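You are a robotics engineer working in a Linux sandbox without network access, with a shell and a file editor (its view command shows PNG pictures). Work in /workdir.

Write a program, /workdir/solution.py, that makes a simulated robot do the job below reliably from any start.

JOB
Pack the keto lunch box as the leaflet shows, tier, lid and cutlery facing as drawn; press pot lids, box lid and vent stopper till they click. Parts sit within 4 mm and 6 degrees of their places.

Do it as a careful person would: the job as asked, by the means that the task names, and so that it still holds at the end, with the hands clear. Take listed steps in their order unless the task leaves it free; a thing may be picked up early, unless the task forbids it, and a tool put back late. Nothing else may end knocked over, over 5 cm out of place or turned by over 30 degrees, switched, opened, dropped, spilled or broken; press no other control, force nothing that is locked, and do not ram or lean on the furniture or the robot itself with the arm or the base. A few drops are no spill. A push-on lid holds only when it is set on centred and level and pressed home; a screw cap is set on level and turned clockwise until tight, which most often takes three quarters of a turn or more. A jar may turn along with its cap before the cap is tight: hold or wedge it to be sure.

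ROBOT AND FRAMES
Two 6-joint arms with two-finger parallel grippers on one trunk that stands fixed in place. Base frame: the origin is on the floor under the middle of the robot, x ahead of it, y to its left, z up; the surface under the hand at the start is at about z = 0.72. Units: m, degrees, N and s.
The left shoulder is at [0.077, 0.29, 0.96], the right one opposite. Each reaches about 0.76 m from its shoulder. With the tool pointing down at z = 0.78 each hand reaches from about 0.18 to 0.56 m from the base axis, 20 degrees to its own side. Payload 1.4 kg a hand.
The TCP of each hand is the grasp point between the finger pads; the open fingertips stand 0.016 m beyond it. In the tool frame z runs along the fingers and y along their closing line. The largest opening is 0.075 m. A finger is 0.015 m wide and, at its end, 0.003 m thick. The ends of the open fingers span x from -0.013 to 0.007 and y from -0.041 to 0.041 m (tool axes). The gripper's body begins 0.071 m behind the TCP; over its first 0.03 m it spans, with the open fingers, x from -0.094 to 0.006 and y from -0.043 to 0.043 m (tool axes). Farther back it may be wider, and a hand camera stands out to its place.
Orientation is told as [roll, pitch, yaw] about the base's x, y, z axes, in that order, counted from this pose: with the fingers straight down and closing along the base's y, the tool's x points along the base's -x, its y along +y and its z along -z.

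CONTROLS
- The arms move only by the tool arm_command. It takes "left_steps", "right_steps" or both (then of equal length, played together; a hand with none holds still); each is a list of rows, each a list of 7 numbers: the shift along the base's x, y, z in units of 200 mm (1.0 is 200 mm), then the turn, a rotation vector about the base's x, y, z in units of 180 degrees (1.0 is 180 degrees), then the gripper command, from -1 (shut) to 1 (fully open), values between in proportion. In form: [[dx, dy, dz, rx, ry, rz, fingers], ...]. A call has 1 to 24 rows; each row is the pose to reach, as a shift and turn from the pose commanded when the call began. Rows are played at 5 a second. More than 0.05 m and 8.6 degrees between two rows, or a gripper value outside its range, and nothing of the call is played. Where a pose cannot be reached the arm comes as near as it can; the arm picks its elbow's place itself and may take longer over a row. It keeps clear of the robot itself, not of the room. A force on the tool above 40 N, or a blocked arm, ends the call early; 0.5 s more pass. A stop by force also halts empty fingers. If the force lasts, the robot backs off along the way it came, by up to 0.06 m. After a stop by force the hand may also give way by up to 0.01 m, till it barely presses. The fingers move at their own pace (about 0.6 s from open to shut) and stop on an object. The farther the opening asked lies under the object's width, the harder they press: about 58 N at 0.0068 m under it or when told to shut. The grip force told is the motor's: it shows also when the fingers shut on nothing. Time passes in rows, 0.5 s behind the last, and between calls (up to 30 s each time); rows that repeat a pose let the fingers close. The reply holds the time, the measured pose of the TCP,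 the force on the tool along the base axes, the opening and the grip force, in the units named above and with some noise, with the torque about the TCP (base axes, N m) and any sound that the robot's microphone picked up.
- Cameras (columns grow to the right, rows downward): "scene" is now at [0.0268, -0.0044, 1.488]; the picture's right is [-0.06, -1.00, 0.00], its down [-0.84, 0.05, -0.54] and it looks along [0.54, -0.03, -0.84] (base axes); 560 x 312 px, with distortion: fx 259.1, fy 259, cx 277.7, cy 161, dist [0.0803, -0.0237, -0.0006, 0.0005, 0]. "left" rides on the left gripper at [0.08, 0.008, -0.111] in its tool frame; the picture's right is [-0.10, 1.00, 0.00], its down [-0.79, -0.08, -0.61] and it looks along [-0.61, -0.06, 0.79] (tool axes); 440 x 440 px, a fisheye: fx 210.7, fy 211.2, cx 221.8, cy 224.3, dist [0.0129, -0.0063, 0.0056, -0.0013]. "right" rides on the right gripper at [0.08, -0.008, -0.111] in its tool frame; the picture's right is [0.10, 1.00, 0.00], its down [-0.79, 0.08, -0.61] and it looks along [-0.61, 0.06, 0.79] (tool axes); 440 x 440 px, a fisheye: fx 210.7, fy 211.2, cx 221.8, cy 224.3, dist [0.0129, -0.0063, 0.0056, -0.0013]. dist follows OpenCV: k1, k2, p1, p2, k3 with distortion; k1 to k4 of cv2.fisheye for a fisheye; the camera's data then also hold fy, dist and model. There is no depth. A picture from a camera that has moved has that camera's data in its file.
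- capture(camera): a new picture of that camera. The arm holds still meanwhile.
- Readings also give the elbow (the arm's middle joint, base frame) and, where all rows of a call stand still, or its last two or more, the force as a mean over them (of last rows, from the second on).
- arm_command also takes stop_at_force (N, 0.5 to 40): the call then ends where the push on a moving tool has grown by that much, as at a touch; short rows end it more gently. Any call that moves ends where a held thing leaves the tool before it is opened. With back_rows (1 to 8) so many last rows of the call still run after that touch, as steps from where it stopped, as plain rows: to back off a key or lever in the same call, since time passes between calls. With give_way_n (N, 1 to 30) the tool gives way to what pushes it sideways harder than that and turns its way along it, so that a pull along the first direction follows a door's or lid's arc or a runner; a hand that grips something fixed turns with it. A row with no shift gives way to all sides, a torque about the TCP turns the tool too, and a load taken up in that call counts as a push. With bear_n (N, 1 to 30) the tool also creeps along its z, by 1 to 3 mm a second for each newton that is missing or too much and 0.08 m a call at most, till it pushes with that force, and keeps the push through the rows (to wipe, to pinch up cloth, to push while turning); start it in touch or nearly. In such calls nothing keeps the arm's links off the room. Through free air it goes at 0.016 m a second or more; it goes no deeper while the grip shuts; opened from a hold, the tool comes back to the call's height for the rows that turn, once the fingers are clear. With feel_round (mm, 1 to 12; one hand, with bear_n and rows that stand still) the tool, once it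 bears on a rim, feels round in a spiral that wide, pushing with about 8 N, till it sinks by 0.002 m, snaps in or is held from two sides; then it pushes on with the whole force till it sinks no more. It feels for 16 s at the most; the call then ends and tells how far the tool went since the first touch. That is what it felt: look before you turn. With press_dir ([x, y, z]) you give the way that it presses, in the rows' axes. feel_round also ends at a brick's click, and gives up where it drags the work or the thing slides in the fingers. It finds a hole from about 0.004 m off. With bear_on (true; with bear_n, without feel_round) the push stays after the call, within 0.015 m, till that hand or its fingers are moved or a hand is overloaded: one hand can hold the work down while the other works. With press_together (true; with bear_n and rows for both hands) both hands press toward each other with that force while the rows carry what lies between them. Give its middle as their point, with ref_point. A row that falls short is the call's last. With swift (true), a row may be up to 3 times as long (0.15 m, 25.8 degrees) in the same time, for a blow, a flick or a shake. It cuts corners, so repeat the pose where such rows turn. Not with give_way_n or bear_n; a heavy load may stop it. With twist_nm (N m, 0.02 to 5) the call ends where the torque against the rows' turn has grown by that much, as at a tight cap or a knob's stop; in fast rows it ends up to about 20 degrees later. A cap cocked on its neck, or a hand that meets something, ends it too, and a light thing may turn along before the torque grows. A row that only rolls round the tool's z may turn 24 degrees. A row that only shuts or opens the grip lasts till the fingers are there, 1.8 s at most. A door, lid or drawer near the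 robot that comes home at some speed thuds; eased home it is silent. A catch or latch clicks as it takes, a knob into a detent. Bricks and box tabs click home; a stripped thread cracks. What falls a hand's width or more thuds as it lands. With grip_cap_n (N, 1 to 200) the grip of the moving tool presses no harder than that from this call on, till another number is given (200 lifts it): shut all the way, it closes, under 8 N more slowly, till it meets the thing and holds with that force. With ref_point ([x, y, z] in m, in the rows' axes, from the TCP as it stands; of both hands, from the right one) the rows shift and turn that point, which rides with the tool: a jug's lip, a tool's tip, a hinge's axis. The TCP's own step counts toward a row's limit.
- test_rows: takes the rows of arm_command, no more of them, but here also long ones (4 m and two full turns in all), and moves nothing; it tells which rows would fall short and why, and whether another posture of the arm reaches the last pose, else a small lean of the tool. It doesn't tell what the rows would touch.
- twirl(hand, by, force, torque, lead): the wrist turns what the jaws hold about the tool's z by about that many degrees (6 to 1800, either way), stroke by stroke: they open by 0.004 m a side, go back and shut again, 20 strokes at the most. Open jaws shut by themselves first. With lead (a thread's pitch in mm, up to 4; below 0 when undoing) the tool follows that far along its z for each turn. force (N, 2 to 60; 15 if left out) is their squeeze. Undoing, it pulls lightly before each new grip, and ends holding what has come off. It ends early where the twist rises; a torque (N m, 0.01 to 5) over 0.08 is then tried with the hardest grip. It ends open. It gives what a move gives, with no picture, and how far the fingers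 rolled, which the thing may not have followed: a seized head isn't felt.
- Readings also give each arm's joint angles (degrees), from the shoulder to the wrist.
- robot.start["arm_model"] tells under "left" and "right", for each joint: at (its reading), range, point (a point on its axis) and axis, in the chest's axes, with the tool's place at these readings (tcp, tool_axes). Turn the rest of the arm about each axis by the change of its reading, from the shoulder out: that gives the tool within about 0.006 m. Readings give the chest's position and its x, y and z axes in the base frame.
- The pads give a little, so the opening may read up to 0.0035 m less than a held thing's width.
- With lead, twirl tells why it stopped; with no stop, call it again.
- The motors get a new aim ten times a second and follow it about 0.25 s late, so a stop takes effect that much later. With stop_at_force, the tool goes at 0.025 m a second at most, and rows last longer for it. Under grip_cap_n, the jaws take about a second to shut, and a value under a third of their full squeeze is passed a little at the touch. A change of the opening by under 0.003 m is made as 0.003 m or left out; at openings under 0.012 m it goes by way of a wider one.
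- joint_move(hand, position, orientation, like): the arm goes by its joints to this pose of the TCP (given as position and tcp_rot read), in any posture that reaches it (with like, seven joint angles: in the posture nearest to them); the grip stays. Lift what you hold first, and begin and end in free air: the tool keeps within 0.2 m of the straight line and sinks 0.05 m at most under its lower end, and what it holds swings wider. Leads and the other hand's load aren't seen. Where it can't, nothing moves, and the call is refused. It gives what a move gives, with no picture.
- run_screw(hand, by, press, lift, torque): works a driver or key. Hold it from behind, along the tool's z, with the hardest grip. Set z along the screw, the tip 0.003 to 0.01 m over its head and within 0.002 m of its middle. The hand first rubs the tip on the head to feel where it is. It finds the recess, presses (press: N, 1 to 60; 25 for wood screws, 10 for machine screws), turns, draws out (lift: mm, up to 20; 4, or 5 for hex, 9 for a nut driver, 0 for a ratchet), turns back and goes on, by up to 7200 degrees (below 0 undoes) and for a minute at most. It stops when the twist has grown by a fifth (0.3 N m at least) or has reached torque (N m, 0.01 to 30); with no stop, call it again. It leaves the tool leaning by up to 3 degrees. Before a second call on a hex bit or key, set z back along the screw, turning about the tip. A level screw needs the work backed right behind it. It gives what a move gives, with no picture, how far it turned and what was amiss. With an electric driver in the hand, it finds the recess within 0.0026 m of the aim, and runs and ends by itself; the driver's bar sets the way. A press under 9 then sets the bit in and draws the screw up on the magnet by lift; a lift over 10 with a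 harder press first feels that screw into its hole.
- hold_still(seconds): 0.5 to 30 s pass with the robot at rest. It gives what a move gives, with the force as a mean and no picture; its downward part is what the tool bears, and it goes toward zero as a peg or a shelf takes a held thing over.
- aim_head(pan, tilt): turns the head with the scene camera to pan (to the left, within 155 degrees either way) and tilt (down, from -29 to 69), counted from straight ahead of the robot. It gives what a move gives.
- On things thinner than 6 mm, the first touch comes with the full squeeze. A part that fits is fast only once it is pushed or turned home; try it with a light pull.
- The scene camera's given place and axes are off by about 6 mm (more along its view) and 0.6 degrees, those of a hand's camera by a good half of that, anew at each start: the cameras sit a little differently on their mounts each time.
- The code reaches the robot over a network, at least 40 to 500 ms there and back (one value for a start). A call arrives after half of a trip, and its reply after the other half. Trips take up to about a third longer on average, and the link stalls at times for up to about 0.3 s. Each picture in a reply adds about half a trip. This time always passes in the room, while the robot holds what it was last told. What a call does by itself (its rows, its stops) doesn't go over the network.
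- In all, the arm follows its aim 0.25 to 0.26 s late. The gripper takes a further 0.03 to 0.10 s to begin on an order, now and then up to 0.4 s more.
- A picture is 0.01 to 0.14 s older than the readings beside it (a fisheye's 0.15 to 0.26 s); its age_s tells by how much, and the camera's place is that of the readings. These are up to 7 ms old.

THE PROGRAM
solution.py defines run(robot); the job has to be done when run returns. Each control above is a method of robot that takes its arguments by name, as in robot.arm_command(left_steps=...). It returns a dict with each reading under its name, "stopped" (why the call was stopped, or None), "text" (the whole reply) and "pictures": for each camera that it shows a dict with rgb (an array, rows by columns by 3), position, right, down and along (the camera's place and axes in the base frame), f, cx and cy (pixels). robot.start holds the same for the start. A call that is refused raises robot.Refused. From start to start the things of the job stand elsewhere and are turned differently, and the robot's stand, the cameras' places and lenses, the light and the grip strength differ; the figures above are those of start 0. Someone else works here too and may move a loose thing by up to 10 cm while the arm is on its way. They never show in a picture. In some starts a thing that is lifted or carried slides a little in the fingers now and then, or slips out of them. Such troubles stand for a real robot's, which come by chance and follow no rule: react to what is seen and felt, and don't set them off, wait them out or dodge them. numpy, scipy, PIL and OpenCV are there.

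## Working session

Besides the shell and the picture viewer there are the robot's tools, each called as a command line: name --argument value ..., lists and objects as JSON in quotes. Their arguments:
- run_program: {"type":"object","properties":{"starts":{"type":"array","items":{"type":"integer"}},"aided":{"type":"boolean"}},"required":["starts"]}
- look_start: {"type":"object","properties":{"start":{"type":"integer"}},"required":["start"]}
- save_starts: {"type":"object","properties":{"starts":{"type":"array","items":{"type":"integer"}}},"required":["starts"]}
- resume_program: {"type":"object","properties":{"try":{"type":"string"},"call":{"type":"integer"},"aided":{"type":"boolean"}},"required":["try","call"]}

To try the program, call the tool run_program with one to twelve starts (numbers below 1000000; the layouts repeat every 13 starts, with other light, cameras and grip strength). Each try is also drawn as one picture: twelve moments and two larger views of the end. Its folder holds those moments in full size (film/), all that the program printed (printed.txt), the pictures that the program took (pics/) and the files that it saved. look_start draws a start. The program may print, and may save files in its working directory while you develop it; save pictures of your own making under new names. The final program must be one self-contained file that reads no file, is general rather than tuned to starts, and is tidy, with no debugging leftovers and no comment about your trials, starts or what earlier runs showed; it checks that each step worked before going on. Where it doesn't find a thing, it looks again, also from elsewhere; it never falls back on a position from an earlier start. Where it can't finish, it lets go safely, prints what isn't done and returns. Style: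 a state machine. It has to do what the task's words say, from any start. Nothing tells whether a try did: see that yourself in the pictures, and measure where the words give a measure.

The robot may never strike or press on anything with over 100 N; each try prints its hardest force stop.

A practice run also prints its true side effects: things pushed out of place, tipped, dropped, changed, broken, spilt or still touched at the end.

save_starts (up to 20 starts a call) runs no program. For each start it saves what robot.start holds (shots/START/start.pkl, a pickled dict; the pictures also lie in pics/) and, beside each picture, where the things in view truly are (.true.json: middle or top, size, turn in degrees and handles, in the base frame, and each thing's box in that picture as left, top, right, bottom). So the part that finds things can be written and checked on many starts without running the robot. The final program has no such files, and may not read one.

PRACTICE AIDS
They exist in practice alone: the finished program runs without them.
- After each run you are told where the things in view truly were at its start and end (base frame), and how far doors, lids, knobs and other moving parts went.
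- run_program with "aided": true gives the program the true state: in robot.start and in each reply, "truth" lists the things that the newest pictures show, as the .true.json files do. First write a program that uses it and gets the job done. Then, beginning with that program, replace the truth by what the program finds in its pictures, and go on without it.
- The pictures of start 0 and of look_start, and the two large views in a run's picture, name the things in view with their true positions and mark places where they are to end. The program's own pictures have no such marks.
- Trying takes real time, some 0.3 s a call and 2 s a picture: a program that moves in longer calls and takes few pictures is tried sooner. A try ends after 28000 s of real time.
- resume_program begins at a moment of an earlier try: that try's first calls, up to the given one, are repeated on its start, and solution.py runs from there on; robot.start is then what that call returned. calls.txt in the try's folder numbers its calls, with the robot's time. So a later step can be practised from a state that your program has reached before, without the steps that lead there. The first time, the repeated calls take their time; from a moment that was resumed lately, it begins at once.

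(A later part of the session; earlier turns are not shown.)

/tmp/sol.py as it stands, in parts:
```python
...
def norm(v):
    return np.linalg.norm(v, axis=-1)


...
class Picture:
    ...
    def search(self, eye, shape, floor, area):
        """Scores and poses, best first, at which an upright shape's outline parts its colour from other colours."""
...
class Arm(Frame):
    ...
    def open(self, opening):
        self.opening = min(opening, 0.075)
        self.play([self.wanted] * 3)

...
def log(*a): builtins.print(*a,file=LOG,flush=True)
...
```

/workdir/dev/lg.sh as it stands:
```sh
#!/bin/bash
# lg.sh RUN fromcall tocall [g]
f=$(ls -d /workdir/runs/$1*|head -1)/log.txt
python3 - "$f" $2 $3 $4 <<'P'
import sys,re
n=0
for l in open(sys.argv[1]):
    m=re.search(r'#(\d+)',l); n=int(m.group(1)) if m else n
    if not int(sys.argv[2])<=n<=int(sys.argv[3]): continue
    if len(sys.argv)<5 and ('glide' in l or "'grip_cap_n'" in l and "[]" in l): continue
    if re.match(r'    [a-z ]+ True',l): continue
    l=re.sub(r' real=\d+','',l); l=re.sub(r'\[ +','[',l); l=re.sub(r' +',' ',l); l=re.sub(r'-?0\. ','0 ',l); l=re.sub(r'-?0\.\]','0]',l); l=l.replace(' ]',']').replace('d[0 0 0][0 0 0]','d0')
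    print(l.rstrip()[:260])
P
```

View /workdir/v/a.png

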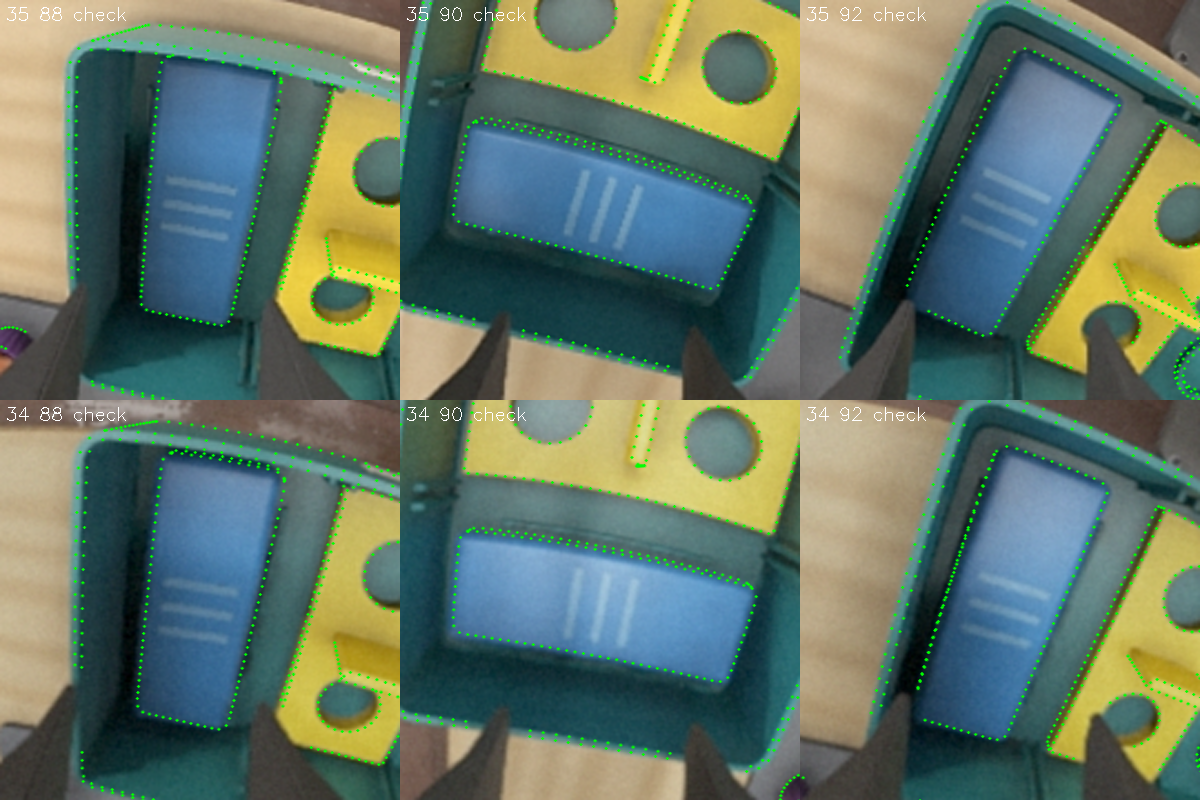

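```bash
cd /workdir; dev/lg.sh 023_start34 66 145 g | grep -v "'grip_cap" | sed -e 's/cam\[[^]]*\]//; s/| cradle [^|]*//' | cut -c1-235
```

```text
 look #66  | ice pack 94 0.90 d[-0.2 0 0][0 0 0] | err[4.3 0 -0.3] tilt 0.5/0
 glide #67 miss [2.3 -0.4 1.5][-0.2 -0.3 0] bias [-0.4 0.8 -0.7][0 0.2 0] F [3.3, -0.2, -0.2]
 glide #68 miss [1. -0.1 1.5][0 -0.3 0] bias [0.7 0.6 0.1][-0.1 0 0] F [-1.0, 0.1, -0.9]
 look #70  | err[3.8 0.4 0] tilt 0.4/0
 glide #71 miss [3.6 -2.2 7.2][-0.3 -1. 0] bias [1.2 0.6 0.8][0 -0.1 0] F [-1.0, 0.2, -3.2]
carry 2 ice pack #71 t=220
 look #73  | ice pack 69 0.91 d[0 0.2 0.1][0 0 0] | err[4.4 0.7 0.2] tilt 3.0/3 | off[30.3 -135.6 83.4][2.7 1.2 -86.3] lift 82.6 Fz -3.8 w 49.2
 look #75  | box 135 0.80 d[0.3 0.3 -0.1][0 0 0] | ice pack 69 0.87 d[0 0.1 0.1][0.1 0 0] | err[5.3 1.2 0.9] tilt 10.2/10 | off[1.3 0.4 95.7][0.7 10.3 0.2] lift 92.1 Fz -1.9 w 49.2
 glide #76 miss [0.7 -1.3 1.8][-0.7 -0.3 0.2] bias [1.2 0.6 0.8][0 -0.1 0] F [3.4, -0.3, -0.9]
align 2 ice pack #76 t=234
 glide #77 miss [0.6 -1.6 0.4][-0.1 0.2 0] bias [1.6 0 1.7][-0.4 -0.3 0.1] F [-1.0, 1.2, -0.1]
 glide #78 miss [1.1 -1. 1.3][-0.4 -0.3 -0.2] bias [1.9 -0.8 1.9][-0.4 -0.2 0.2] F [0.5, 0.4, -1.4]
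 glide #79 miss [1. -0.1 -0.3][0 -0.1 0.1] bias [2.5 -1.4 2.6][-0.6 -0.4 0.1] F [0.9, -0.5, -1.3]
 look #80  | box 105 0.77 d[0.1 0 0][0 -0.1 0] | ice pack 52 0.78 d[0 0 0][-0.1 0 0] | err[4.6 0.4 0.3] tilt 10.8/11 | off[-1.8 0.5 14.1][0.1 10.9 0] lift 9.4 Fz -1.3 w 49.2
lower 2 ice pack #80 t=250
 glide #81 miss [-1.3 1.1 -1.6][0.2 0.5 0.2] bias [3. -1.4 2.4][-0.6 -0.4 0.2] F [-0.9, 1.9, 0.3]
 glide #82 miss [-1.2 4.1 -1.7][1. 0.1 -0.1] bias [3. -1.4 2.4][-0.6 -0.4 0.2] F [1.5, -1.6, -0.5]
 look #83  | box 93 0.75 d[0 0 0][0 -0.1 0] | ice pack 51 0.75 d[0 0 0][0 -0.1 0] | err[4.6 1.2 0.8] tilt 11.9/12 | off[-3.2 -1.5 4.5][-0.1 11.9 0] lift 0.2 Fz -0.5 w 49.2
release 2 ice pack #83 t=262
 glide #86 miss [2.3 -1.7 2.6][-0.4 -0.4 0] bias [0 0 0][0 0 0] F [1.7, -0.9, -1.4]
check 2 ice pack #87 t=272
 look #88  | box 139 0.82 d[0.1 0.4 0][0 0 0.1] | ice pack 80 0.74 d[0 -0.9 -1.4][-2. -0.7 0] | err[5.3 1.8 -1.9] tilt 1.8/6 | off[-2.5 -2. -1.4][-2. -0.7 -0.1] lift 1.1 Fz -2.0 w 56.4
 look #90  | box 78 0.91 d[0.2 0 0.1][0 0 0] | ice pack 94 0.77 d[-0.7 0.1 -0.1][0.5 0.6 0.2] | err[5.2 1. -1.9] tilt 1.2/6 | off[-3.2 -1.8 -1.5][-1.5 -0.1 0] lift 0.2 Fz 0.3 w 56.4
 look #92  | box 122 0.90 d[0.1 -0.2 0.1][0 0 0] | ice pack 89 0.74 d[0 0.3 0.1][-0.6 0.2 0] | err[4.6 0.9 -1.7] tilt 1.8/6 | off[-3.2 -1.5 -1.4][-2.2 0.2 0.1] lift 0.9 Fz -1.5 w 56.4
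 errors 1:0.35 2:0.92
 truth [0.301, -0.483, 0.735] [0.724, 0.747] 90.0 6
next_step 2 ice pack #92 t=284
plan 2 ice pack #92 t=284
 grasp right lean 10 yaw -0 -> -0 [305.8 -482.1 747.5] [305.1 -478.9 748.9]
approach 2 ice pack #92 t=284
 look #94  | ice pack 80 0.78 d[0 -0.1 -0.2][-0.1 0.5 -0.2] | err[4.9 0.9 -1.9] tilt 2.0/6
pick 2 ice pack #94 t=288
 glide #95 miss [2.2 0.1 -0.1][-0.2 -0.2 0] bias [0 0 0][0 0 0] F [-2.1, 0.7, -0.1]
 look #96  | ice pack 74 0.57 d[0 0 -0.3][-0.6 0.5 -0.1] | err[4.9 0.9 -2.1] tilt 2.7/6
 glide #97 miss [-0.1 -1. 1.][-0.3 0.1 0.1] bias [1.1 0 -0.1][-0.1 -0.1 0] F [-1.3, 0.5, -1.7]
 look #99  | err[5.1 1.4 -2.9] tilt 11.2/6
 glide #100 miss [2.5 -1.7 4.2][-0.4 -0.7 0] bias [1. -0.5 0.4][-0.3 0 0] F [1.9, -0.7, -2.3]
retry 2 ice pack #100 t=307
 glide #101 miss [-0.6 -1.1 0.9][0 0.1 0] bias [1. -0.5 0.4][-0.3 0 0] F [-1.0, 0.7, 0.3]
align 2 ice pack #101 t=313
 glide #102 miss [0 -1. 2.][-0.2 0 -0.1] bias [1. -0.5 0.4][-0.3 0 0] F [-3.2, 0.8, -1.1]
 glide #103 miss [1.7 -1.1 1.][-0.4 -0.3 -0.1] bias [1. -1. 1.5][-0.4 -0.1 -0.1] F [-0.9, 0.4, -0.3]
 glide #104 miss [0.7 0.1 0.2][0 -0.1 -0.1] bias [1.9 -1.5 2.][-0.6 -0.2 -0.1] F [-0.1, -0.7, -1.9]
 look #105  | box 98 0.80 d[0.1 0 0][0 0 0] | ice pack 59 0.67 d[0.2 -0.2 0.1][0 -0.3 0] | err[5.5 1.7 -2.8] tilt 10.7/7 | off[-1.7 0.3 13.5][0.1 10.6 0.1] lift 9.0 Fz -1.9 w 49.8
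lower 2 ice pack #105 t=329
 glide #106 miss [-0.6 -0.1 -0.2][0 0 -0.1] bias [2.2 -1.5 2.1][-0.6 -0.3 -0.2] F [-2.5, 1.0, -1.4]
 glide #107 miss [-0.7 2. 0.2][0.5 0.1 0.3] bias [2.2 -1.5 2.1][-0.6 -0.3 -0.2] F [-0.7, 0.2, -0.8]
 look #108  | box 91 0.80 d0 | ice pack 56 0.70 d[0.1 0.1 0.1][-0.1 -0.2 0] | err[5.2 1. -2.5] tilt 11.4/8 | off[-0.5 -0.5 2.7][-0.2 11.3 -0.4] lift -1.7 Fz -0.8 w 49.8
release 2 ice pack #108 t=341
 glide #111 miss [2. -1.6 3.][-0.3 -0.5 0] bias [0 0 0][0 0 0] F [-0.1, 0.8, -2.0]
check 2 ice pack #112 t=351
 look #113  | box 144 0.79 d[0.6 0.3 0][0 0 0] | ice pack 80 0.79 d[0.9 -0.2 -1.8][-0.3 -5.1 0.1] | err[6. 0 0.2] tilt 5.0/0 | off[0.7 -0.1 -1.8][-0.3 -5.1 -0.5] lift 0.8 Fz -1.9 w 55.8
 look #115  | box 80 0.91 d[0.3 0 0][0 0 0] | ice pack 94 0.89 d[0 -0.2 -0.8][0.3 -2.3 0.1] | err[6.2 -0.5 -0.6] tilt 7.3/0 | off[0.7 -0.3 -2.6][-0.1 -7.4 -0.3] lift 0.7 Fz 0.2 w 55.8
 look #117  | box 124 0.91 d[0.1 -0.2 0.1][0 0 0] | ice pack 87 0.65 d[0.4 0.3 0][-0.1 0.2 0] | err[5.6 -0.2 -0.5] tilt 7.1/0 | off[1.1 0 -2.5][-0.2 -7.2 -0.4] lift 0.9 Fz -0.2 w 55.8
 errors 1:0.42 2:1.21
 truth [0.299, -0.48, 0.733] [0.724, 0.742] 90.0 0
next_step 2 ice pack #117 t=363
plan 2 ice pack #117 t=363
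 grasp right lean 8 yaw -2 -> -0 [305.3 -482. 746.6] [305.4 -480.2 749.3]
approach 2 ice pack #117 t=363
 look #119  | ice pack 80 0.73 d[0 0 -0.2][-0.2 0.4 0.1] | err[6.1 -0.3 -0.6] tilt 6.8/0
pick 2 ice pack #119 t=367
 glide #120 miss [0.8 -0.1 -0.2][-0.3 0 0] bias [0 0 0][0 0 0] F [0.1, 0.5, 0.1]
 look #121  | ice pack 76 0.54 d[0 0 0.3][0.1 0.7 0.1] | err[6. -0.3 -0.3] tilt 6.1/0
 glide #122 miss [1.3 -0.4 0.8][-0.1 -0.2 -0.1] bias [0.4 0 -0.1][-0.1 0 0] F [-2.5, 0.1, 0.0]
 look #124  | err[5. -0.2 -0.7] tilt 10.9/1
 glide #125 miss [3.6 -2.3 4.][-0.7 -0.8 -0.1] bias [1. -0.2 0.3][-0.2 -0.1 -0.1] F [0.0, 0.6, -1.8]
retry 2 ice pack #125 t=387
 glide #126 miss [0.5 -0.8 0.7][-0.2 0 -0.2] bias [1. -0.2 0.3][-0.2 -0.1 -0.1] F [-1.1, 1.2, 0.4]
align 2 ice pack #126 t=392
 glide #127 miss [2.3 -1. 1.4][-0.4 -0.4 0] bias [1. -0.2 0.3][-0.2 -0.1 -0.1] F [-0.1, 0.3, -1.5]
 glide #128 miss [-0.1 -1.7 1.5][-0.3 0 -0.1] bias [2.2 -0.7 1.][-0.4 -0.3 -0.1] F [-0.1, -0.1, -1.8]
 glide #129 miss [0 0.5 0.7][-0.1 0.1 0.3] bias [2.1 -1.6 1.8][-0.5 -0.4 -0.1] F [1.5, -1.5, -1.0]
 look #130  | box 105 0.75 d[-0.1 0 0][0 0 0] | ice pack 56 0.53 d[-0.1 0.3 0.4][0.1 -0.1 0] | err[4.3 0.2 -0.3] tilt 11.1/1 | off[-3.5 0 13.7][0.1 11. -0.3] lift 9.0 Fz -1.0 w 50.1
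lower 2 ice pack #130 t=408
 glide #131 miss [0.5 0.7 -1.6][0.3 0.2 0.3] bias [2.1 -1.3 2.2][-0.6 -0.3 0] F [2.8, -1.1, -0.2]
 glide #132 miss [1. -0.4 -0.6][0.1 -0.2 0] bias [2.1 -1.3 2.2][-0.6 -0.3 0] F [-0.6, 0.1, 0.7]
 look #133  | box 103 0.89 d[-0.1 0.1 0][0 0 0] | ice pack 53 0.56 d[0 0.2 0.2][-0.1 -0.1 0] | err[3.8 0.2 -0.4] tilt 11.2/1 | off[1.4 1.5 3.6][0.1 11. -0.1] lift -1.0 Fz 0.7 w 50.1
release 2 ice pack #133 t=420
 glide #136 miss [2.9 -1.1 2.7][-0.4 -0.4 0] bias [0 0 0][0 0 0] F [0.0, -0.1, -0.2]
check 2 ice pack #137 t=430
 look #138  | box 157 0.82 d[-0.2 0.2 0][0 0 0] | ice pack 78 0.83 d[3. -2.2 -1.][-1.5 -4. 0] | err[5.4 -0.3 -1.9] tilt 4.0/6 | off[5.1 -0.1 -1.][-1.5 -4. -0.2] lift 2.5 Fz -3.2 w 56.1
 look #140  | box 81 0.87 d[0.1 0 0][0 0 0] | ice pack 94 0.89 d[0.3 0.4 0.2][0.4 -3.2 0.1] | err[5. -0.5 -1.7] tilt 7.1/6 | off[5.4 0.3 -0.8][-1.2 -7.2 -0.1] lift 3.6 Fz 0.6 w 56.1
 look #142  | box 123 0.91 d[0 -0.2 0.1][0 0 0] | ice pack 87 0.74 d[0.4 0.1 0.3][0.1 -0.1 -0.1] | err[4.8 -0.2 -1.2] tilt 7.2/6 | off[5.8 0.4 -0.4][-1.1 -7.3 -0.1] lift 4.0 Fz -0.3 w 56.1
 errors 1:0.45 2:1.23
 truth [0.3, -0.475, 0.736] [0.724, 0.747] 90.0 6
next_step 2 ice pack #142 t=442
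give_up 2 ice pack #142 t=442
next_step 3 ice pack #142 t=442
plan 3 pot #142 t=442
 grasp right lean -8 yaw -90 -> -120 [532.5 -404.9 766.] [340.1 -322.6 763.1]
approach 3 pot #142 t=442
 look #145  | pot 71 0.91 d0 | err[5.5 -0.6 0.4] tilt 0.3/0
pick 3 pot #145 t=456
```

```bash
cd /workdir; dev/lg.sh 023_start30 101 200 | sed -e 's/cam\[[^]]*\]//; s/| cradle [^|]*//' | cut -c1-260
```

```text
 look #101  | box 119 0.90 d[0 -0.3 0.1][0 0 0] | ice pack 88 0.62 d[0.3 0.1 0.1][0 0.2 -0.1] | err[-11.1 -6. -1.3] tilt 6.2/0 | off[0.6 -0.4 -2.4][-0.2 -6.2 0] lift 0.5 Fz -1.9 w 56.2
 errors 1:0.32 2:1.03
 truth [0.333, -0.454, 0.733] [0.724, 0.742] 90.0 0
next_step 2 ice pack #101 t=322
plan 2 ice pack #101 t=322
 grasp right lean 8 yaw -1 -> -0 [322.5 -461.6 745.8] [322.2 -459.6 748.4]
approach 2 ice pack #101 t=322
 look #103  | ice pack 80 0.70 d[0.1 -0.1 -0.1][-0.3 0.3 0] | err[-11.4 -5.9 -1.4] tilt 5.9/0
pick 2 ice pack #103 t=326
 look #105  | ice pack 74 0.60 d[0 0.1 0.6][0.4 1.1 -0.1] | err[-11.4 -5.8 -0.7] tilt 4.7/0
 look #108  | err[-13.1 -6.4 -0.7] tilt 10.9/0
retry 2 ice pack #109 t=346
align 2 ice pack #110 t=351
 look #114  | box 111 0.78 d[-0.1 0 0][0 0 0] | ice pack 55 0.46 d[0 0.1 0.2][0 -0.1 0] | err[-13.5 -6. -0.5] tilt 11.0/0 | off[-2.3 0.9 13.4][0.1 10.9 0.4] lift 8.8 Fz -2.5 w 50.0
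lower 2 ice pack #114 t=368
 look #117  | box 105 0.81 d0 | ice pack 53 0.48 d[0 0 0.1][0 -0.1 0] | err[-13.2 -6.6 -0.5] tilt 11.1/1 | off[1.1 -1.5 4.3][-0.3 11. 0] lift -0.1 Fz -2.3 w 50.0
release 2 ice pack #117 t=379
check 2 ice pack #121 t=389
 look #122  | box 164 0.76 d[-0.2 -0.3 0][0 0 0] | ice pack 80 0.81 d[4. -1.2 -0.1][-2.8 -3.6 0.2] | err[-12.5 -6. -1.7] tilt 4.3/6 | off[5.7 -2.9 -0.1][-2.8 -3.6 0] lift 4.6 Fz -2.7 w 56.0
 look #124  | box 84 0.83 d[0.1 0 0][0 0 0] | ice pack 94 0.86 d[-0.7 -0.7 -0.7][1.7 -6.6 0.7] | err[-11.5 -7.8 -2.5] tilt 10.1/6 | off[5.1 -3.6 -0.8][-1.1 -10.1 0.9] lift 4.9 Fz 0.4 w 56.0
 look #126  | box 120 0.88 d[0 -0.3 0.1][0 0 0] | ice pack 86 0.65 d[1.2 0.1 0.6][0.4 -0.4 -0.4] | err[-11.8 -6.7 -1.7] tilt 10.5/6 | off[6.2 -3.5 0][-0.6 -10.6 0.5] lift 5.3 Fz -1.4 w 56.0
 errors 1:0.38 2:1.77
 truth [0.336, -0.448, 0.736] [0.724, 0.748] 90.0 6
next_step 2 ice pack #126 t=402
plan 2 ice pack #126 t=402
 grasp right lean 8 yaw -1 -> -0 [310.7 -457.3 748.2] [307.4 -459.1 748.7]
approach 2 ice pack #126 t=402
 look #128  | ice pack 78 0.84 d[0 0 0.1][-0.2 0.6 0] | err[-12. -6.5 -1.5] tilt 9.9/6
pick 2 ice pack #128 t=406
 look #130  | ice pack 71 0.68 d[-0.4 0 0.1][-0.2 0.2 0.1] | err[-12.2 -6.8 -1.5] tilt 9.7/6
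withdraw 2 ice pack #132 t=420
next_step 2 ice pack #135 t=428
plan 2 ice pack #135 t=428
 grasp right lean 9 yaw -1 -> -0 [310.2 -457.2 748.3] [307. -459. 748.7]
approach 2 ice pack #135 t=428
 look #137  | ice pack 79 0.70 d[-15.6 -2.2 -0.3][-0.3 0.7 -0.3] | err[-13.1 -6.1 -1.4] tilt 9.0/0
next_step 2 ice pack #137 t=431
plan 2 ice pack #137 t=431
 grasp right lean 9 yaw -1 -> -0 [326.2 -472.3 745.7] [320.8 -459.2 748.6]
approach 2 ice pack #137 t=431
 look #139  | ice pack 85 0.72 d[0.4 0.2 -0.5][-0.3 0.1 -0.2] | err[-13.5 -5.6 -1.8] tilt 8.9/0
pick 2 ice pack #139 t=434
 look #142  | ice pack 61 0.78 d[-9.4 -6.3 0.4][0.3 -0.1 0.4] | err[-8.2 0 -22.7] tilt 9.0/33
next_step 2 ice pack #142 t=445
plan 2 ice pack #142 t=445
 grasp right lean 9 yaw -1 -> -0 [332.1 -481.2 744.3] [320.6 -459.2 748.7]
approach 2 ice pack #142 t=445
 look #144  | ice pack 72 0.69 d[12.8 1. -0.4][-0.1 0.2 -0.3] | err[-8.9 -1.8 -1.2] tilt 8.8/0
next_step 2 ice pack #144 t=449
plan 2 ice pack #144 t=449
 grasp right lean 9 yaw -2 -> -0 [331.3 -468.9 745.8] [320.9 -459.6 748.6]
approach 2 ice pack #144 t=449
 look #146  | ice pack 64 0.69 d[1.4 0.5 0][0 0.1 -0.2] | err[-8.9 -0.8 -1.] tilt 8.7/0
pick 2 ice pack #146 t=452
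 look #149  | ice pack 59 0.68 d[-5.5 -0.7 0.7][0.3 0.4 0.5] | err[-9.5 -5.3 -1.1] tilt 8.3/0
 #153 {'grip_cap_n': 200} ['stops so far: 1, the hardest at 40 N', 'stopped in row 3 (right hand): the force on the tool passed its limit at 40 N (the readings are from after the stop); the commanded pose is now the measured one'] w 0.0 g 0.0 F [1.7, 0.5, 1.3]
recover 2 ice pack #153 t=482
 #154 {} ['stops so far: 1, the hardest at 40 N'] w 0.008 g 0.1 F [1.5, 0.7, 2.3]
 #155 {} ['stops so far: 1, the hardest at 40 N'] w 0.008 g 0.1 F [1.3, 0.3, -3.1]
 #156 {} ['stops so far: 1, the hardest at 40 N'] w 0.008 g 0.0 F [-2.5, 2.4, -1.7]
 #157 {} ['stops so far: 1, the hardest at 40 N'] w 0.008 g 0.1 F [3.8, -0.2, -1.2]
next_step 2 ice pack #157 t=492
plan 2 ice pack #157 t=492
 grasp right lean 9 yaw -1 -> -0 [331.9 -473.4 745.9] [321.1 -460 748.6]
approach 2 ice pack #157 t=492
 #158 {} ['stops so far: 1, the hardest at 40 N'] w 0.0745 g 0.1 F [-1.6, 2.6, -0.4]
 look #159  | ice pack 37 0.89 d[-7.3 -2.6 0][-0.1 0.3 -0.6] | err[-9. -4.5 -2.1] tilt 8.0/0
pick 2 ice pack #159 t=494
 #160 {} ['stops so far: 1, the hardest at 40 N'] w 0.0661 g 0.0 F [-0.6, 3.2, 3.5]
 #161 {} ['stops so far: 1, the hardest at 40 N'] w 0.0661 g 0.0 F [-0.5, 5.5, 5.7]
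 look #162  | ice pack 37 0.74 d[-2.6 -1.4 0][0 0.1 0.2] | err[-7.7 -6. -2.5] tilt 7.9/0
 #163 {} ['stops so far: 1, the hardest at 40 N'] w 0.0655 g 0.0 F [0.9, 6.3, 12.0]
 #164 {} ['stops so far: 1, the hardest at 40 N'] w 0.0655 g 0.1 F [-1.4, 8.2, 15.1]
 #165 {} ['stops so far: 1, the hardest at 40 N'] w 0.0654 g 0.1 F [-0.1, 6.4, 15.9]
 #166 {'grip_cap_n': 200} ['stops so far: 1, the hardest at 40 N'] w 0.053 g 53.3 F [1.8, 6.3, 16.1]
 look #167  | err[-7. -5.7 -6.9] tilt 0.7/5
 #168 {} ['stops so far: 1, the hardest at 40 N'] w 0.0528 g 53.0 F [0.7, 0.1, -3.4]
carry 2 ice pack #168 t=530
 #169 {} ['stops so far: 1, the hardest at 40 N'] w 0.0528 g 53.1 F [0.0, 0.5, -6.1]
 look #170  | ice pack 79 0.69 d[-0.2 0.3 0.8][0.2 -0.3 0.2] | err[-7.7 -4.4 -4.1] tilt 4.3/1 | off[-52.1 -5. 65.4][0.2 4.1 0.5] lift 63.9 Fz -6.1 w 52.8
 #171 {} ['stops so far: 1, the hardest at 40 N'] w 0.0528 g 53.3 F [3.9, -1.9, -4.5]
 look #172  | box 107 0.07 d0 | ice pack 79 0.65 d[0 0.1 0.2][0 -0.2 0.1] | err[-7.3 -4.1 -3.9] tilt 12.0/8 | off[-17.1 5.9 72.7][0.8 11.8 0.3] lift 69.2 Fz -4.5 w 52.8
 #173 {} ['stops so far: 1, the hardest at 40 N'] w 0.0528 g 53.4 F [-0.1, -0.4, -2.9]
 #174 {} ['stops so far: 1, the hardest at 40 N'] w 0.0528 g 52.8 F [2.2, -0.6, -4.2]
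align 2 ice pack #174 t=546
 #175 {} ['stops so far: 1, the hardest at 40 N'] w 0.0528 g 53.8 F [-1.2, 0.9, -3.4]
 #176 {} ['stops so far: 1, the hardest at 40 N'] w 0.0528 g 52.9 F [0.4, 0.5, -3.1]
 #177 {} ['stops so far: 1, the hardest at 40 N'] w 0.0528 g 52.9 F [-0.3, 0.3, -3.4]
 look #178  | box 93 0.17 d[0 -8.4 0.3][0 0 -0.5] | ice pack 67 0.64 d[0 0 0.1][-0.1 -0.1 0.1] | err[-7.9 -5.3 -4.7] tilt 11.2/7 | off[-2.9 -10 13.8][-0.3 11. 0.7] lift 9.3 Fz -3.4 w 52.8
 #179 {} ['stops so far: 1, the hardest at 40 N'] w 0.0528 g 52.4 F [0.1, 0.4, -3.6]
 #180 {} ['stops so far: 1, the hardest at 40 N'] w 0.0528 g 52.6 F [0.9, -0.4, -3.3]
 #181 {} ['stops so far: 1, the hardest at 40 N'] w 0.0528 g 52.8 F [-1.1, 0.5, -3.4]
 look #182  | box 92 0.17 d[0.3 -10.6 0.5][0 0.1 -1.] | ice pack 66 0.56 d[0 0.1 0.1][0 0 0.1] | err[-7.3 -5.3 -3.8] tilt 11.1/7 | off[-2.5 -10.5 13.2][0.1 11. 1.] lift 8.6 Fz -3.4 w 52.8
 #183 {} ['stops so far: 1, the hardest at 40 N'] w 0.0528 g 52.6 F [-1.0, 2.1, -4.5]
 look #184  | box 93 0.17 d[0.4 -9.2 0.4][0 0 -1.] | ice pack 67 0.63 d0 | err[-8. -5.9 -4.4] tilt 11.2/7 | off[-2.8 -10.4 14.2][-0.2 11.2 0.8] lift 9.6 Fz -4.5 w 52.8
 #185 {} ['stops so far: 1, the hardest at 40 N'] w 0.0528 g 52.6 F [3.3, -0.1, -4.8]
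 #186 {} ['stops so far: 1, the hardest at 40 N'] w 0.0528 g 53.0 F [1.2, 1.1, -4.8]
 #187 {} ['stops so far: 1, the hardest at 40 N'] w 0.0528 g 52.9 F [-1.7, 0.4, -4.9]
 look #188  | box 93 0.15 d[-0.3 -9.8 0.3][0 0.1 -0.8] | ice pack 66 0.64 d[0 0 0][0 -0.1 0] | err[-7.6 -5.9 -4.5] tilt 11.2/7 | off[-2.5 -10.7 13.8][0 11.2 0.9] lift 9.1 Fz -4.9 w 52.8
lower 2 ice pack #188 t=602
 #189 {} ['stops so far: 1, the hardest at 40 N'] w 0.0528 g 52.5 F [0.1, 1.9, -2.2]
 #190 {} ['stops so far: 1, the hardest at 40 N'] w 0.0494 g 53.9 F [-0.9, -0.5, 0.2]
 look #191  | box 92 0.81 d[2.3 -7.5 -1.4][0 0.2 0.1] | ice pack 72 0.75 d[-0.1 1.7 0.8][1.7 0.1 0.2] | err[-8.5 -6.7 0.1] tilt 11.6/13 | off[2.3 -5.8 8.][1.6 11.6 -0.1] lift 5.3 Fz 0.2 w 49.4
 #192 {} ["right hand out of reach, approached as far as the arm can: row 2 (row 2: the arm would meet the robot's body; short by 0.004 m and 2.0 degrees)", 'stops so far: 1, the hardest at 40 N'] w 0.0494 g 53.7 F [3.9, 0.5, -0.1]
recover 2 ice pack #192 t=616
 #193 {} ['stops so far: 1, the hardest at 40 N'] w 0.0494 g 53.9 F [-0.3, -1.0, -4.0]
 #194 {} ['stops so far: 1, the hardest at 40 N'] w 0.0494 g 53.8 F [-0.8, -0.9, -1.3]
 #195 {} ['stops so far: 1, the hardest at 40 N'] w 0.0494 g 53.9 F [-0.4, -0.1, -1.0]
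carry 2 ice pack #195 t=624
 #196 {} ['stops so far: 1, the hardest at 40 N'] w 0.0494 g 54.4 F [-0.2, -0.2, -3.1]
 look #197  | ice pack 72 0.71 d[-0.1 0.4 0.2][0.3 0.1 0] | err[-9.2 -5.9 0] tilt 15.4/16 | off[6. 5.3 104.2][10.2 11.4 0.7] lift 111.5 Fz -3.1 w 49.4
 #198 {} ['stops so far: 1, the hardest at 40 N'] w 0.0494 g 54.3 F [3.5, -1.4, -1.2]
 look #199  | box 123 0.73 d[0 -0.3 -0.1][0 0 0] | ice pack 72 0.74 d[-0.1 -0.1 -0.1][0 0.2 0] | err[-9.5 -6.1 0.4] tilt 11.4/13 | off[-3. 0.4 97.7][0.8 11.6 0.2] lift 94.1 Fz -1.2 w 49.4
 #200 {} ['stops so far: 1, the hardest at 40 N'] w 0.0494 g 54.0 F [1.1, -0.2, -0.6]
align 2 ice pack #200 t=634
```

```bash
cd /workdir; cat > dev/ck.py <<'EOF'
# ck.py RUN [limit] : checks with believed offsets and error against truth (less the run's median)
import sys,glob,re,numpy as np
np.set_printoptions(precision=1,suppress=True)
lim=float(sys.argv[2]) if len(sys.argv)>2 else .7
V=lambda s:np.array(s.split(),float)
ALL={}
for d in sorted(glob.glob(f'/workdir/runs/{sys.argv[1]}*')):
    R=[];last=None
    for l in open(d+'/log.txt'):
        m=re.match(r'(\w+) (\d+) (.*?) ?#(\d+)',l)
        if m: st=m
        elif l.startswith('  look'): last=l
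        elif l.startswith('  errors') and 'err[' in last:
            e=re.search(r'[ ]%s:(\S+)'%st[2],l)
            if not e: continue
            m=re.search(r'#(\d+).*err\[(.*?)\] tilt (\S+)/(\S+) \| off\[(.*?)\]\[(.*?)\]',last)
            R.append((int(st[2]),st[3],int(m[1]),float(e[1]),V(m[2]),m[3],m[4],V(m[5]),V(m[6])))
    if not R: continue
    for r in R:
        med=np.median([q[4] for q in R if abs(q[0]-r[0])<=4],0)*[1,1,0]
        ALL.setdefault(r[1],[]).append(np.r_[r[4]-med,r[7],float(r[5]),float(r[6])])
        if (r[3]>lim or int(r[6])>=3 or np.linalg.norm((r[4]-med)[:2])>2.5) and r[1] not in sys.argv[3:]: print(d[-2:],r[0],r[1],'#%d'%r[2],r[3],'err',r[4]-med,'tilt',r[5],'/',r[6],'off',r[7],r[8])
for k,v in ALL.items(): v=np.array(v); print('%-14s'%k,len(v),'mean',v.mean(0),'sd',v.std(0))
EOF
python3 dev/ck.py 023 .7 'ice pack'
```

```text
27 5 egg #183 0.1 err [0.  0.2 0.2] tilt 0.3 / 3 off [0.2 0.2 0.1] [-0.1 -0.  -0.2]
27 12 divider #436 0.84 err [ 2.8 -0.1  1. ] tilt 1.5 / 0 off [ 3.5 -0.5 -1.7] [-1.  -1.2 -0.5]
27 14 almond cup #546 1.05 err [-4.8  0.5 -0.9] tilt 1.3 / 0 off [-2.8 -2.4 -2.5] [-1.1  0.7 -0. ]
27 15 olive cup #637 0.74 err [ 0.7  1.1 -0.8] tilt 0.6 / 0 off [ 0.7  0.4 -2.8] [ 0.7  0.3 -0.2]
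28 1 cradle #62 0.38 err [-3.4 -0.4  0.8] tilt 0.5 / 0 off [ 0.7  1.7 -0.6] [ 0.9 -0.3  0.2]
29 15 olive cup #614 0.82 err [ 0.7  0.  -0.5] tilt 0.7 / 0 off [ 0.4 -1.6 -2.9] [-0.3  0.1 -0.1]
29 15 olive cup #638 1.04 err [ 0.7 -0.6 -1.7] tilt 0.3 / 0 off [ 1.3  0.1 -4. ] [ 0.  -0.6  0.2]
29 15 olive cup #661 0.91 err [ 0.2  0.5 -1.2] tilt 0.8 / 0 off [ 0.2  0.7 -3.5] [-0.7 -0.3 -0.3]
31 4 pot #217 1.88 err [ 3.7  1.4 -0.3] tilt 10.9 / 0 off [ 1.5 -9.  -1.9] [-11.2  -1.8   0.9]
31 4 pot #241 0.81 err [ 1.5 -1.   1.1] tilt 4.6 / 0 off [-1.1 -2.  -0.8] [-3.8  3.   0.1]
31 7 cheese #340 0.98 err [-0.9 -0.5 -0.5] tilt 2.0 / 6 off [0.8 3.8 0.2] [0.4 2.1 0.2]
31 7 cheese #377 1.0 err [0.  0.  1.3] tilt 4.7 / 6 off [ 3.1 -0.8  1.2] [-1.8  4.5  0.1]
31 7 cheese #415 0.85 err [-0.1 -0.2  1.1] tilt 4.2 / 6 off [1.3 2.3 0.9] [-3.1  2.9 -0.1]
31 8 cheese #444 0.88 err [ 0.1  0.4 -0.2] tilt 2.2 / 6 off [1.6 2.9 0.2] [-0.2  2.2  0.1]
31 8 cheese #469 0.66 err [ 0.7  0.8 -0.8] tilt 2.1 / 6 off [ 1.3  2.1 -0.4] [0.7 2.2 0.2]
32 15 olive cup #553 0.72 err [0.8 0.4 0.4] tilt 0.5 / 0 off [ 1.7 -1.1 -2.1] [ 0.4 -0.5 -0.1]
33 5 egg #184 0.36 err [-0.6 -0.9  2.8] tilt 0.5 / 9 off [0.1 0.  1.4] [ 0.1 -0.2 -0. ]
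33 12 divider #478 0.3 err [-2.3 -1.7  3.4] tilt 0.8 / 0 off [-0.9 -0.9  0.4] [ 0.   0.5 -0.4]
33 13 tier #532 0.85 err [ 0.5 -0.5  4.7] tilt 5.4 / 0 off [ 0.2 -0.9  1.9] [-5.1 -0.3 -0.1]
33 13 tier #557 0.88 err [0.  0.5 4.9] tilt 5.4 / 0 off [0.9 0.5 2. ] [-5.1 -0.4 -0.1]
33 15 olive cup #632 0.67 err [ 0.   3.7 -2.5] tilt 2.8 / 0 off [-0.3 -0.3 -2.7] [-0.6  1.6 -0.4]
34 1 cradle #62 0.24 err [-1.2  2.2  1.2] tilt 0.2 / 0 off [-0.5  0.5 -0.5] [ 0.3 -0.3  0.1]
34 7 cheese #285 0.75 err [-0.2  0.2 -0.5] tilt 4.4 / 6 off [1.  2.  0.5] [1.2 4.3 0.1]
34 8 cheese #312 0.85 err [ 0.5 -0.2 -0.7] tilt 2.2 / 6 off [ 2.3  2.1 -0.2] [-0.   2.3  0.4]
34 8 cheese #336 0.49 err [ 0.1  0.2 -0.6] tilt 2.4 / 6 off [ 1.4  0.9 -0.2] [ 1.3  2.3 -0. ]
34 15 olive cup #628 0.96 err [ 0.1  0.  -1.2] tilt 4.7 / 0 off [ 3.2 -0.2 -3.2] [-0.  -5.   0.1]
34 15 olive cup #651 1.67 err [ 0.2  0.6 -1.5] tilt 9.6 / 0 off [ 2.3  1.8 -3.6] [ 6.2 -7.9 -0.2]
34 15 olive cup #680 1.06 err [ 0.2  0.  -1.9] tilt 1.5 / 0 off [ 1.8 -0.5 -4. ] [-0.7 -1.6  0.1]
35 4 pot #187 0.4 err [2.5 1.1 0.9] tilt 1.1 / 0 off [ 0.8  1.  -1.4] [ 1.4 -0.6 -0. ]
35 5 egg #217 0.16 err [ 1.2 -0.1  0.8] tilt 0.1 / 3 off [ 0.3  0.4 -0.3] [-0.1 -0.   0.1]
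36 4 pot #198 1.31 err [ 0.8 -0.3  0.9] tilt 7.7 / 5 off [-1.   3.4 -0.1] [ 7.8  0.8 -0.2]
36 11 divider #511 2.13 err [6.8 3.6 5.6] tilt 9.3 / 0 off [7.  7.7 3.4] [ 9.3  0.9 -0.6]
36 12 divider #638 10.6 err [ 2.1 -1.1  6.3] tilt 18.1 / 32 off [25.3 -3.3 40.8] [ -1.2 -18.6   2.8]
36 12 divider #719 6.11 err [ -5.1   1.  -10.9] tilt 31.3 / 32 off [-29.9  -0.7  23.7] [-4.1 30.4 -1. ]
36 16 blueberry cup #892 0.97 err [1.1 0.  0.6] tilt 3.9 / 0 off [ 1.8  0.8 -2.7] [-2.6  2.2  0. ]
cradle         12 mean [-0.5  0.5  1.4 -0.2  0.8 -0.7  0.3  0. ] sd [1.4 0.8 0.4 0.4 0.5 0.2 0.3 0. ]
ice pack       24 mean [ 0.4 -0.4 -0.6  1.3 -0.4 -2.   5.8  1.2] sd [1.  0.7 0.9 2.4 1.  0.8 2.1 2.4]
pot            24 mean [ 0.5 -0.1  1.3 -0.1 -0.8 -0.7  2.   0.2] sd [1.  0.6 0.4 0.7 2.1 0.5 2.4 1. ]
egg            22 mean [-0.4  0.1  1.   0.2  0.2  0.2  0.2  1. ] sd [0.8 0.4 0.7 0.3 0.2 0.3 0.2 2. ]
cheese         26 mean [-0.4  0.1  1.4  0.6  0.4 -0.4  1.2  1.8] sd [0.8 0.5 1.1 1.  1.3 0.5 1.4 2.8]
divider        26 mean [-0.2 -0.1  2.3  0.3  0.   2.6  2.9  2.5] sd [2.  0.9 2.8 7.9 1.7 8.9 6.8 8.5]
tier           12 mean [-0.   0.1  2.8  0.   0.1  0.1  1.4  0. ] sd [0.4 0.4 1.1 0.5 0.6 1.  1.8 0. ]
almond cup     10 mean [-0.3  0.5  0.7 -0.3 -0.2 -1.3  1.   0. ] sd [1.6 0.4 1.  1.1 0.9 0.7 0.4 0. ]
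olive cup      15 mean [ 0.4  0.3 -0.4  1.  -0.1 -2.6  1.6  0. ] sd [0.4 1.  1.2 1.  0.8 0.9 2.4 0. ]
blueberry cup  12 mean [-0.1 -0.6  1.3  0.6 -0.4 -1.1  1.5  0. ] sd [0.6 0.7 0.5 0.6 0.5 0.7 0.8 0. ]
spoon          11 mean [-0.2  0.3  1.8 -0.4 -0.1 -0.3  0.5  0. ] sd [0.6 0.5 0.3 0.6 0.4 0.2 0.3 0. ]
fork           11 mean [ 0.1  0.3  2.1  0.4  0.5 -0.2  0.8  0. ] sd [0.2 0.5 0.5 0.6 0.6 0.1 0.2 0. ]
```

```bash
cd /workdir; dev/lg.sh 023_start36 444 512 g | grep -v "'grip_cap" | sed -e 's/cam\[[^]]*\]//; s/| cradle [^|]*//; s/| ice pack [^|]*//; s/| cheese [^|]*//g' | cut -c1-215 | head -60
```

```text
 look #444  | box 134 0.76 d[0.1 0.1 0][0 0 0] | pot lid 58 0.92 d[0.2 -0.1 -0.3][0 0 0] | off[0.4 -0.1 -0.5][-0.1 -0.1 0] lift -0.4 Fz -0.6 w 54.8
 errors 1:0.41 2:0.75 7:0.38 8:0.32 10:0.15
next_step 11 pot lid #444 t=1298
plan 11 divider #444 t=1298
 grasp right lean 4 yaw 90 -> -0 [450 -6.2 780.2] [338.8 -337.6 778.5]
approach 11 divider #444 t=1298
 look #447  | divider 113 0.88 d[0.3 0.5 0][0 0 0] | err[4. -9.2 0.1] tilt 1.3/3
pick 11 divider #447 t=1307
 glide #448 miss [-0.2 -1.1 1.9][0 0 0.1] bias [0 0 0][0 0 0] F [6.0, 5.8, -0.1]
 look #449  | divider 113 0.84 d[0.5 0.5 0][-0.1 0 0] | err[3.4 -8.7 0.1] tilt 1.4/3
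 glide #450 miss [0.7 0.4 -0.7][0.2 -0.1 0] bias [-0.1 -0.5 1.][0 0 0] F [-5.9, -4.6, -1.1]
 look #452  | err[2.3 -8.2 0.4] tilt 0.5/1
 glide #453 miss [1. 0.5 4.4][0.3 -0.4 0.1] bias [0.2 -0.3 0.6][0.1 -0.1 0] F [6.0, 3.9, 0.2]
carry 11 divider #453 t=1326
 look #455  | divider 57 0.92 d[0 0 0.1][0 0 0] | err[3.5 -7.6 1.2] tilt 1.4/1 | off[103.4 322.9 85.5][-0.8 1. 89.7] lift 84.9 Fz -1.8 w 2.3
 look #457  | box 185 0.79 d[0.1 0.3 0][0 0 0] | divider 57 0.91 d[0.2 0 0][0.1 -0.2 0] | err[1.8 -8.9 6.9] tilt 0.9/1 | off[-1.5 3.4 94.5][0.5 0.3 1.] lift 94.9 Fz -0.2 w 2.3
 glide #458 miss [-0.2 -1. 1.][0 -0.2 0.1] bias [0.2 -0.3 0.6][0.1 -0.1 0] F [-1.3, 0.2, -0.4]
align 11 divider #458 t=1338
 glide #459 miss [1. -0.7 0.3][-0.2 -0.2 -0.3] bias [0.1 -0.8 1.1][0.1 -0.2 0.1] F [-2.2, -0.5, -0.9]
 glide #460 miss [0.4 -0.1 0.3][-0.1 -0.1 -0.1] bias [0.6 -1.2 1.2][0 -0.3 -0.1] F [0.8, -0.7, 0.3]
 look #461  | box 181 0.77 d[0 0.1 0][0 0 0] | divider 58 0.91 d[0.1 0 0][0 -0.2 0] | err[1.8 -8.7 6.5] tilt 0.5/1 | off[-1.4 -0.5 74.][0.1 0.1 0] lift 74.1 Fz 0.3 w 2.3
lower 11 divider #461 t=1349
 glide #462 miss [-0.3 0.1 -0.9][-0.1 0.1 0] bias [0.8 -1.3 1.4][0 -0.3 -0.2] F [-2.0, -0.3, -0.6]
 glide #463 miss [-0.4 -0.2 -2.7][0.1 0.3 -0.3] bias [0.8 -1.3 1.4][0 -0.3 -0.2] F [0.4, -0.9, 1.2]
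 glide #464 miss [-0.2 0 -1.6][0.2 0.3 0.1] bias [0.8 -1.3 1.4][0 -0.3 -0.2] F [0.3, 0.5, -0.7]
 glide #465 miss [-0.7 0.1 -6.3][0 0 0] bias [0.8 -1.3 1.4][0 -0.3 -0.2] F [-0.5, 0.5, 4.5]
 look #466  | box 150 0.80 d0 | divider 40 0.92 d0 | err[1.6 -9.6 5.4] tilt 0.6/1 | off[0.1 -0.2 5.][0 0.1 0] lift 5.1 Fz 4.5 w 2.3
 rub #467 2 N miss [0.1 -0.3 0.5][0 -0.3 -0.1] F [1.8, 0.4, 0.9]
 glide #468 miss [-0.1 -0.4 -5.8][-0.1 -0.2 0.2] bias [0.8 -1.3 1.4][0 -0.3 -0.2] F [1.0, 0.0, 3.6]
 look #469  | box 146 0.80 d0 | divider 40 0.92 d0 | err[1.2 -9.5 6.] tilt 0.7/1 | off[-0.4 -0.1 4.5][0.1 0.2 -0.3] lift 4.8 Fz 3.6 w 2.3
retry 11 divider #469 t=1384
 glide #470 miss [1.3 -0.7 2.4][0 -0.3 0] bias [0.8 -1.3 1.4][0 -0.3 -0.2] F [-1.0, 0.5, -2.6]
align 11 divider #470 t=1390
 glide #471 miss [1. -1.2 -0.4][0 -0.1 0] bias [0.8 -1.3 1.4][0 -0.3 -0.2] F [1.2, 0.2, -0.8]
 glide #472 miss [0.1 0 -0.1][-0.1 0 0.1] bias [1.3 -1.9 1.2][0 -0.4 -0.2] F [2.1, -0.4, -1.6]
 look #473  | box 181 0.77 d[0.3 0.3 -0.3][0.2 0.1 0] | divider 58 0.92 d[0.1 0 0][0 -0.1 0] | err[1.3 -9.6 6.6] tilt 0.5/1 | off[-0.8 0 74.4][0 0.2 -0.2] lift 74.6 Fz -1.6 w 2.3
lower 11 divider #473 t=1401
 glide #474 miss [-0.7 0 -0.5][-0.1 0.1 -0.2] bias [1.4 -1.9 1.2][0 -0.4 -0.1] F [-1.1, -0.4, -0.4]
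 glide #475 miss [-0.6 0.2 -1.9][0 0.1 -0.2] bias [1.4 -1.9 1.2][0 -0.4 -0.1] F [-0.3, 0.5, 0.3]
 glide #476 miss [-0.4 0.6 -1.5][-0.1 0.3 -0.1] bias [1.4 -1.9 1.2][0 -0.4 -0.1] F [-2.3, -0.8, 0.3]
 glide #477 miss [0.2 0 -6.3][-0.1 -0.1 -0.1] bias [1.4 -1.9 1.2][0 -0.4 -0.1] F [-0.1, 0.0, 3.5]
 look #478  | box 152 0.79 d[-0.3 -0.2 -0.1][-0.2 0 0] | divider 40 0.92 d0 | err[1.1 -8.8 5.8] tilt 0.6/1 | off[-0.5 -0.4 4.7][0.1 0.1 0] lift 4.8 Fz 3.5 w 2.3
 rub #479 2 N miss [0.1 -0.1 0.4][0.1 -0.4 0] F [0.4, 0.9, 0.8]
 glide #480 miss [0.2 0.3 -5.8][0.1 -0.1 0.3] bias [1.4 -1.9 1.2][0 -0.4 -0.1] F [0.0, 0.1, 3.8]
 look #481  | box 146 0.81 d[0 -0.2 -0.1][-0.1 0 0] | divider 40 0.92 d0 | err[1.3 -9.4 5.5] tilt 0.6/1 | off[-0.1 -0.1 4.5][-0.1 0.1 -0.3] lift 4.6 Fz 3.8 w 2.3
retry 11 divider #481 t=1435
 glide #482 miss [1. 0 2.9][0 -0.4 -0.2] bias [1.4 -1.9 1.2][0 -0.4 -0.1] F [1.5, 0.5, -0.8]
align 11 divider #482 t=1441
 glide #483 miss [0.3 -0.5 0.2][0 0 -0.2] bias [1.4 -1.9 1.2][0 -0.4 -0.1] F [1.2, -0.2, -0.9]
 look #484  | box 181 0.76 d[0 0.1 0][0.1 0 0] | divider 58 0.92 d[0 0 0][0 -0.1 0] | err[2.1 -9.5 6.] tilt 0.6/1 | off[-1. -0.1 73.9][-0.1 0.1 0] lift 74.1 Fz -0.9 w 2.3
lower 11 divider #484 t=1447
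 glide #485 miss [-3.6 0.6 -7.4][0.2 1.1 0.1] bias [1.6 -2.1 1.3][0 -0.4 -0.2] F [0.7, 0.3, 4.7]
 glide #486 miss [-1.3 0.1 -13.6][0.2 0.8 0] bias [1.6 -2.1 1.3][0 -0.4 -0.2] F [-3.1, 0.4, 7.5]
 look #487  | box 180 0.73 d[0.1 0 0][0 0 0] | divider 55 0.74 d0 | err[-0.9 -9.6 5.8] tilt 0.3/7 | off[1.5 -0.1 63.8][-0.1 -0.7 0] lift 64.7 Fz 7.5 w 2.3
 rub #488 2 N miss [-2.3 2.1 -1.1][0.6 0.4 0.3] F [1.5, -0.5, 0.3]
 glide #489 miss [7.1 0.8 -34.2][0.3 -1.9 0.5] bias [1.6 -2.1 1.3][0 -0.4 -0.2] F [-4.9, 0.1, 27.9]
 look #490  | box 182 0.80 d[0.1 0.1 -0.2][0 0 0] | divider 47 0.90 d[26.3 -0.1 4.5][-0.1 -22.6 0.4] | err[3.9 -9.1 6.4] tilt 20.1/30 | off[16.7 -1.8 37.6][-0.6 -20.6 -0.1] lift 63.6 Fz 27.9 w 2.3
retry 11 divider #490 t=1470
 glide #491 miss [-0.1 0.3 2.1][0 -0.1 -0.1] bias [1.6 -2.1 1.3][0 -0.4 -0.2] F [0.5, -0.1, -1.9]
align 11 divider #491 t=1476
```

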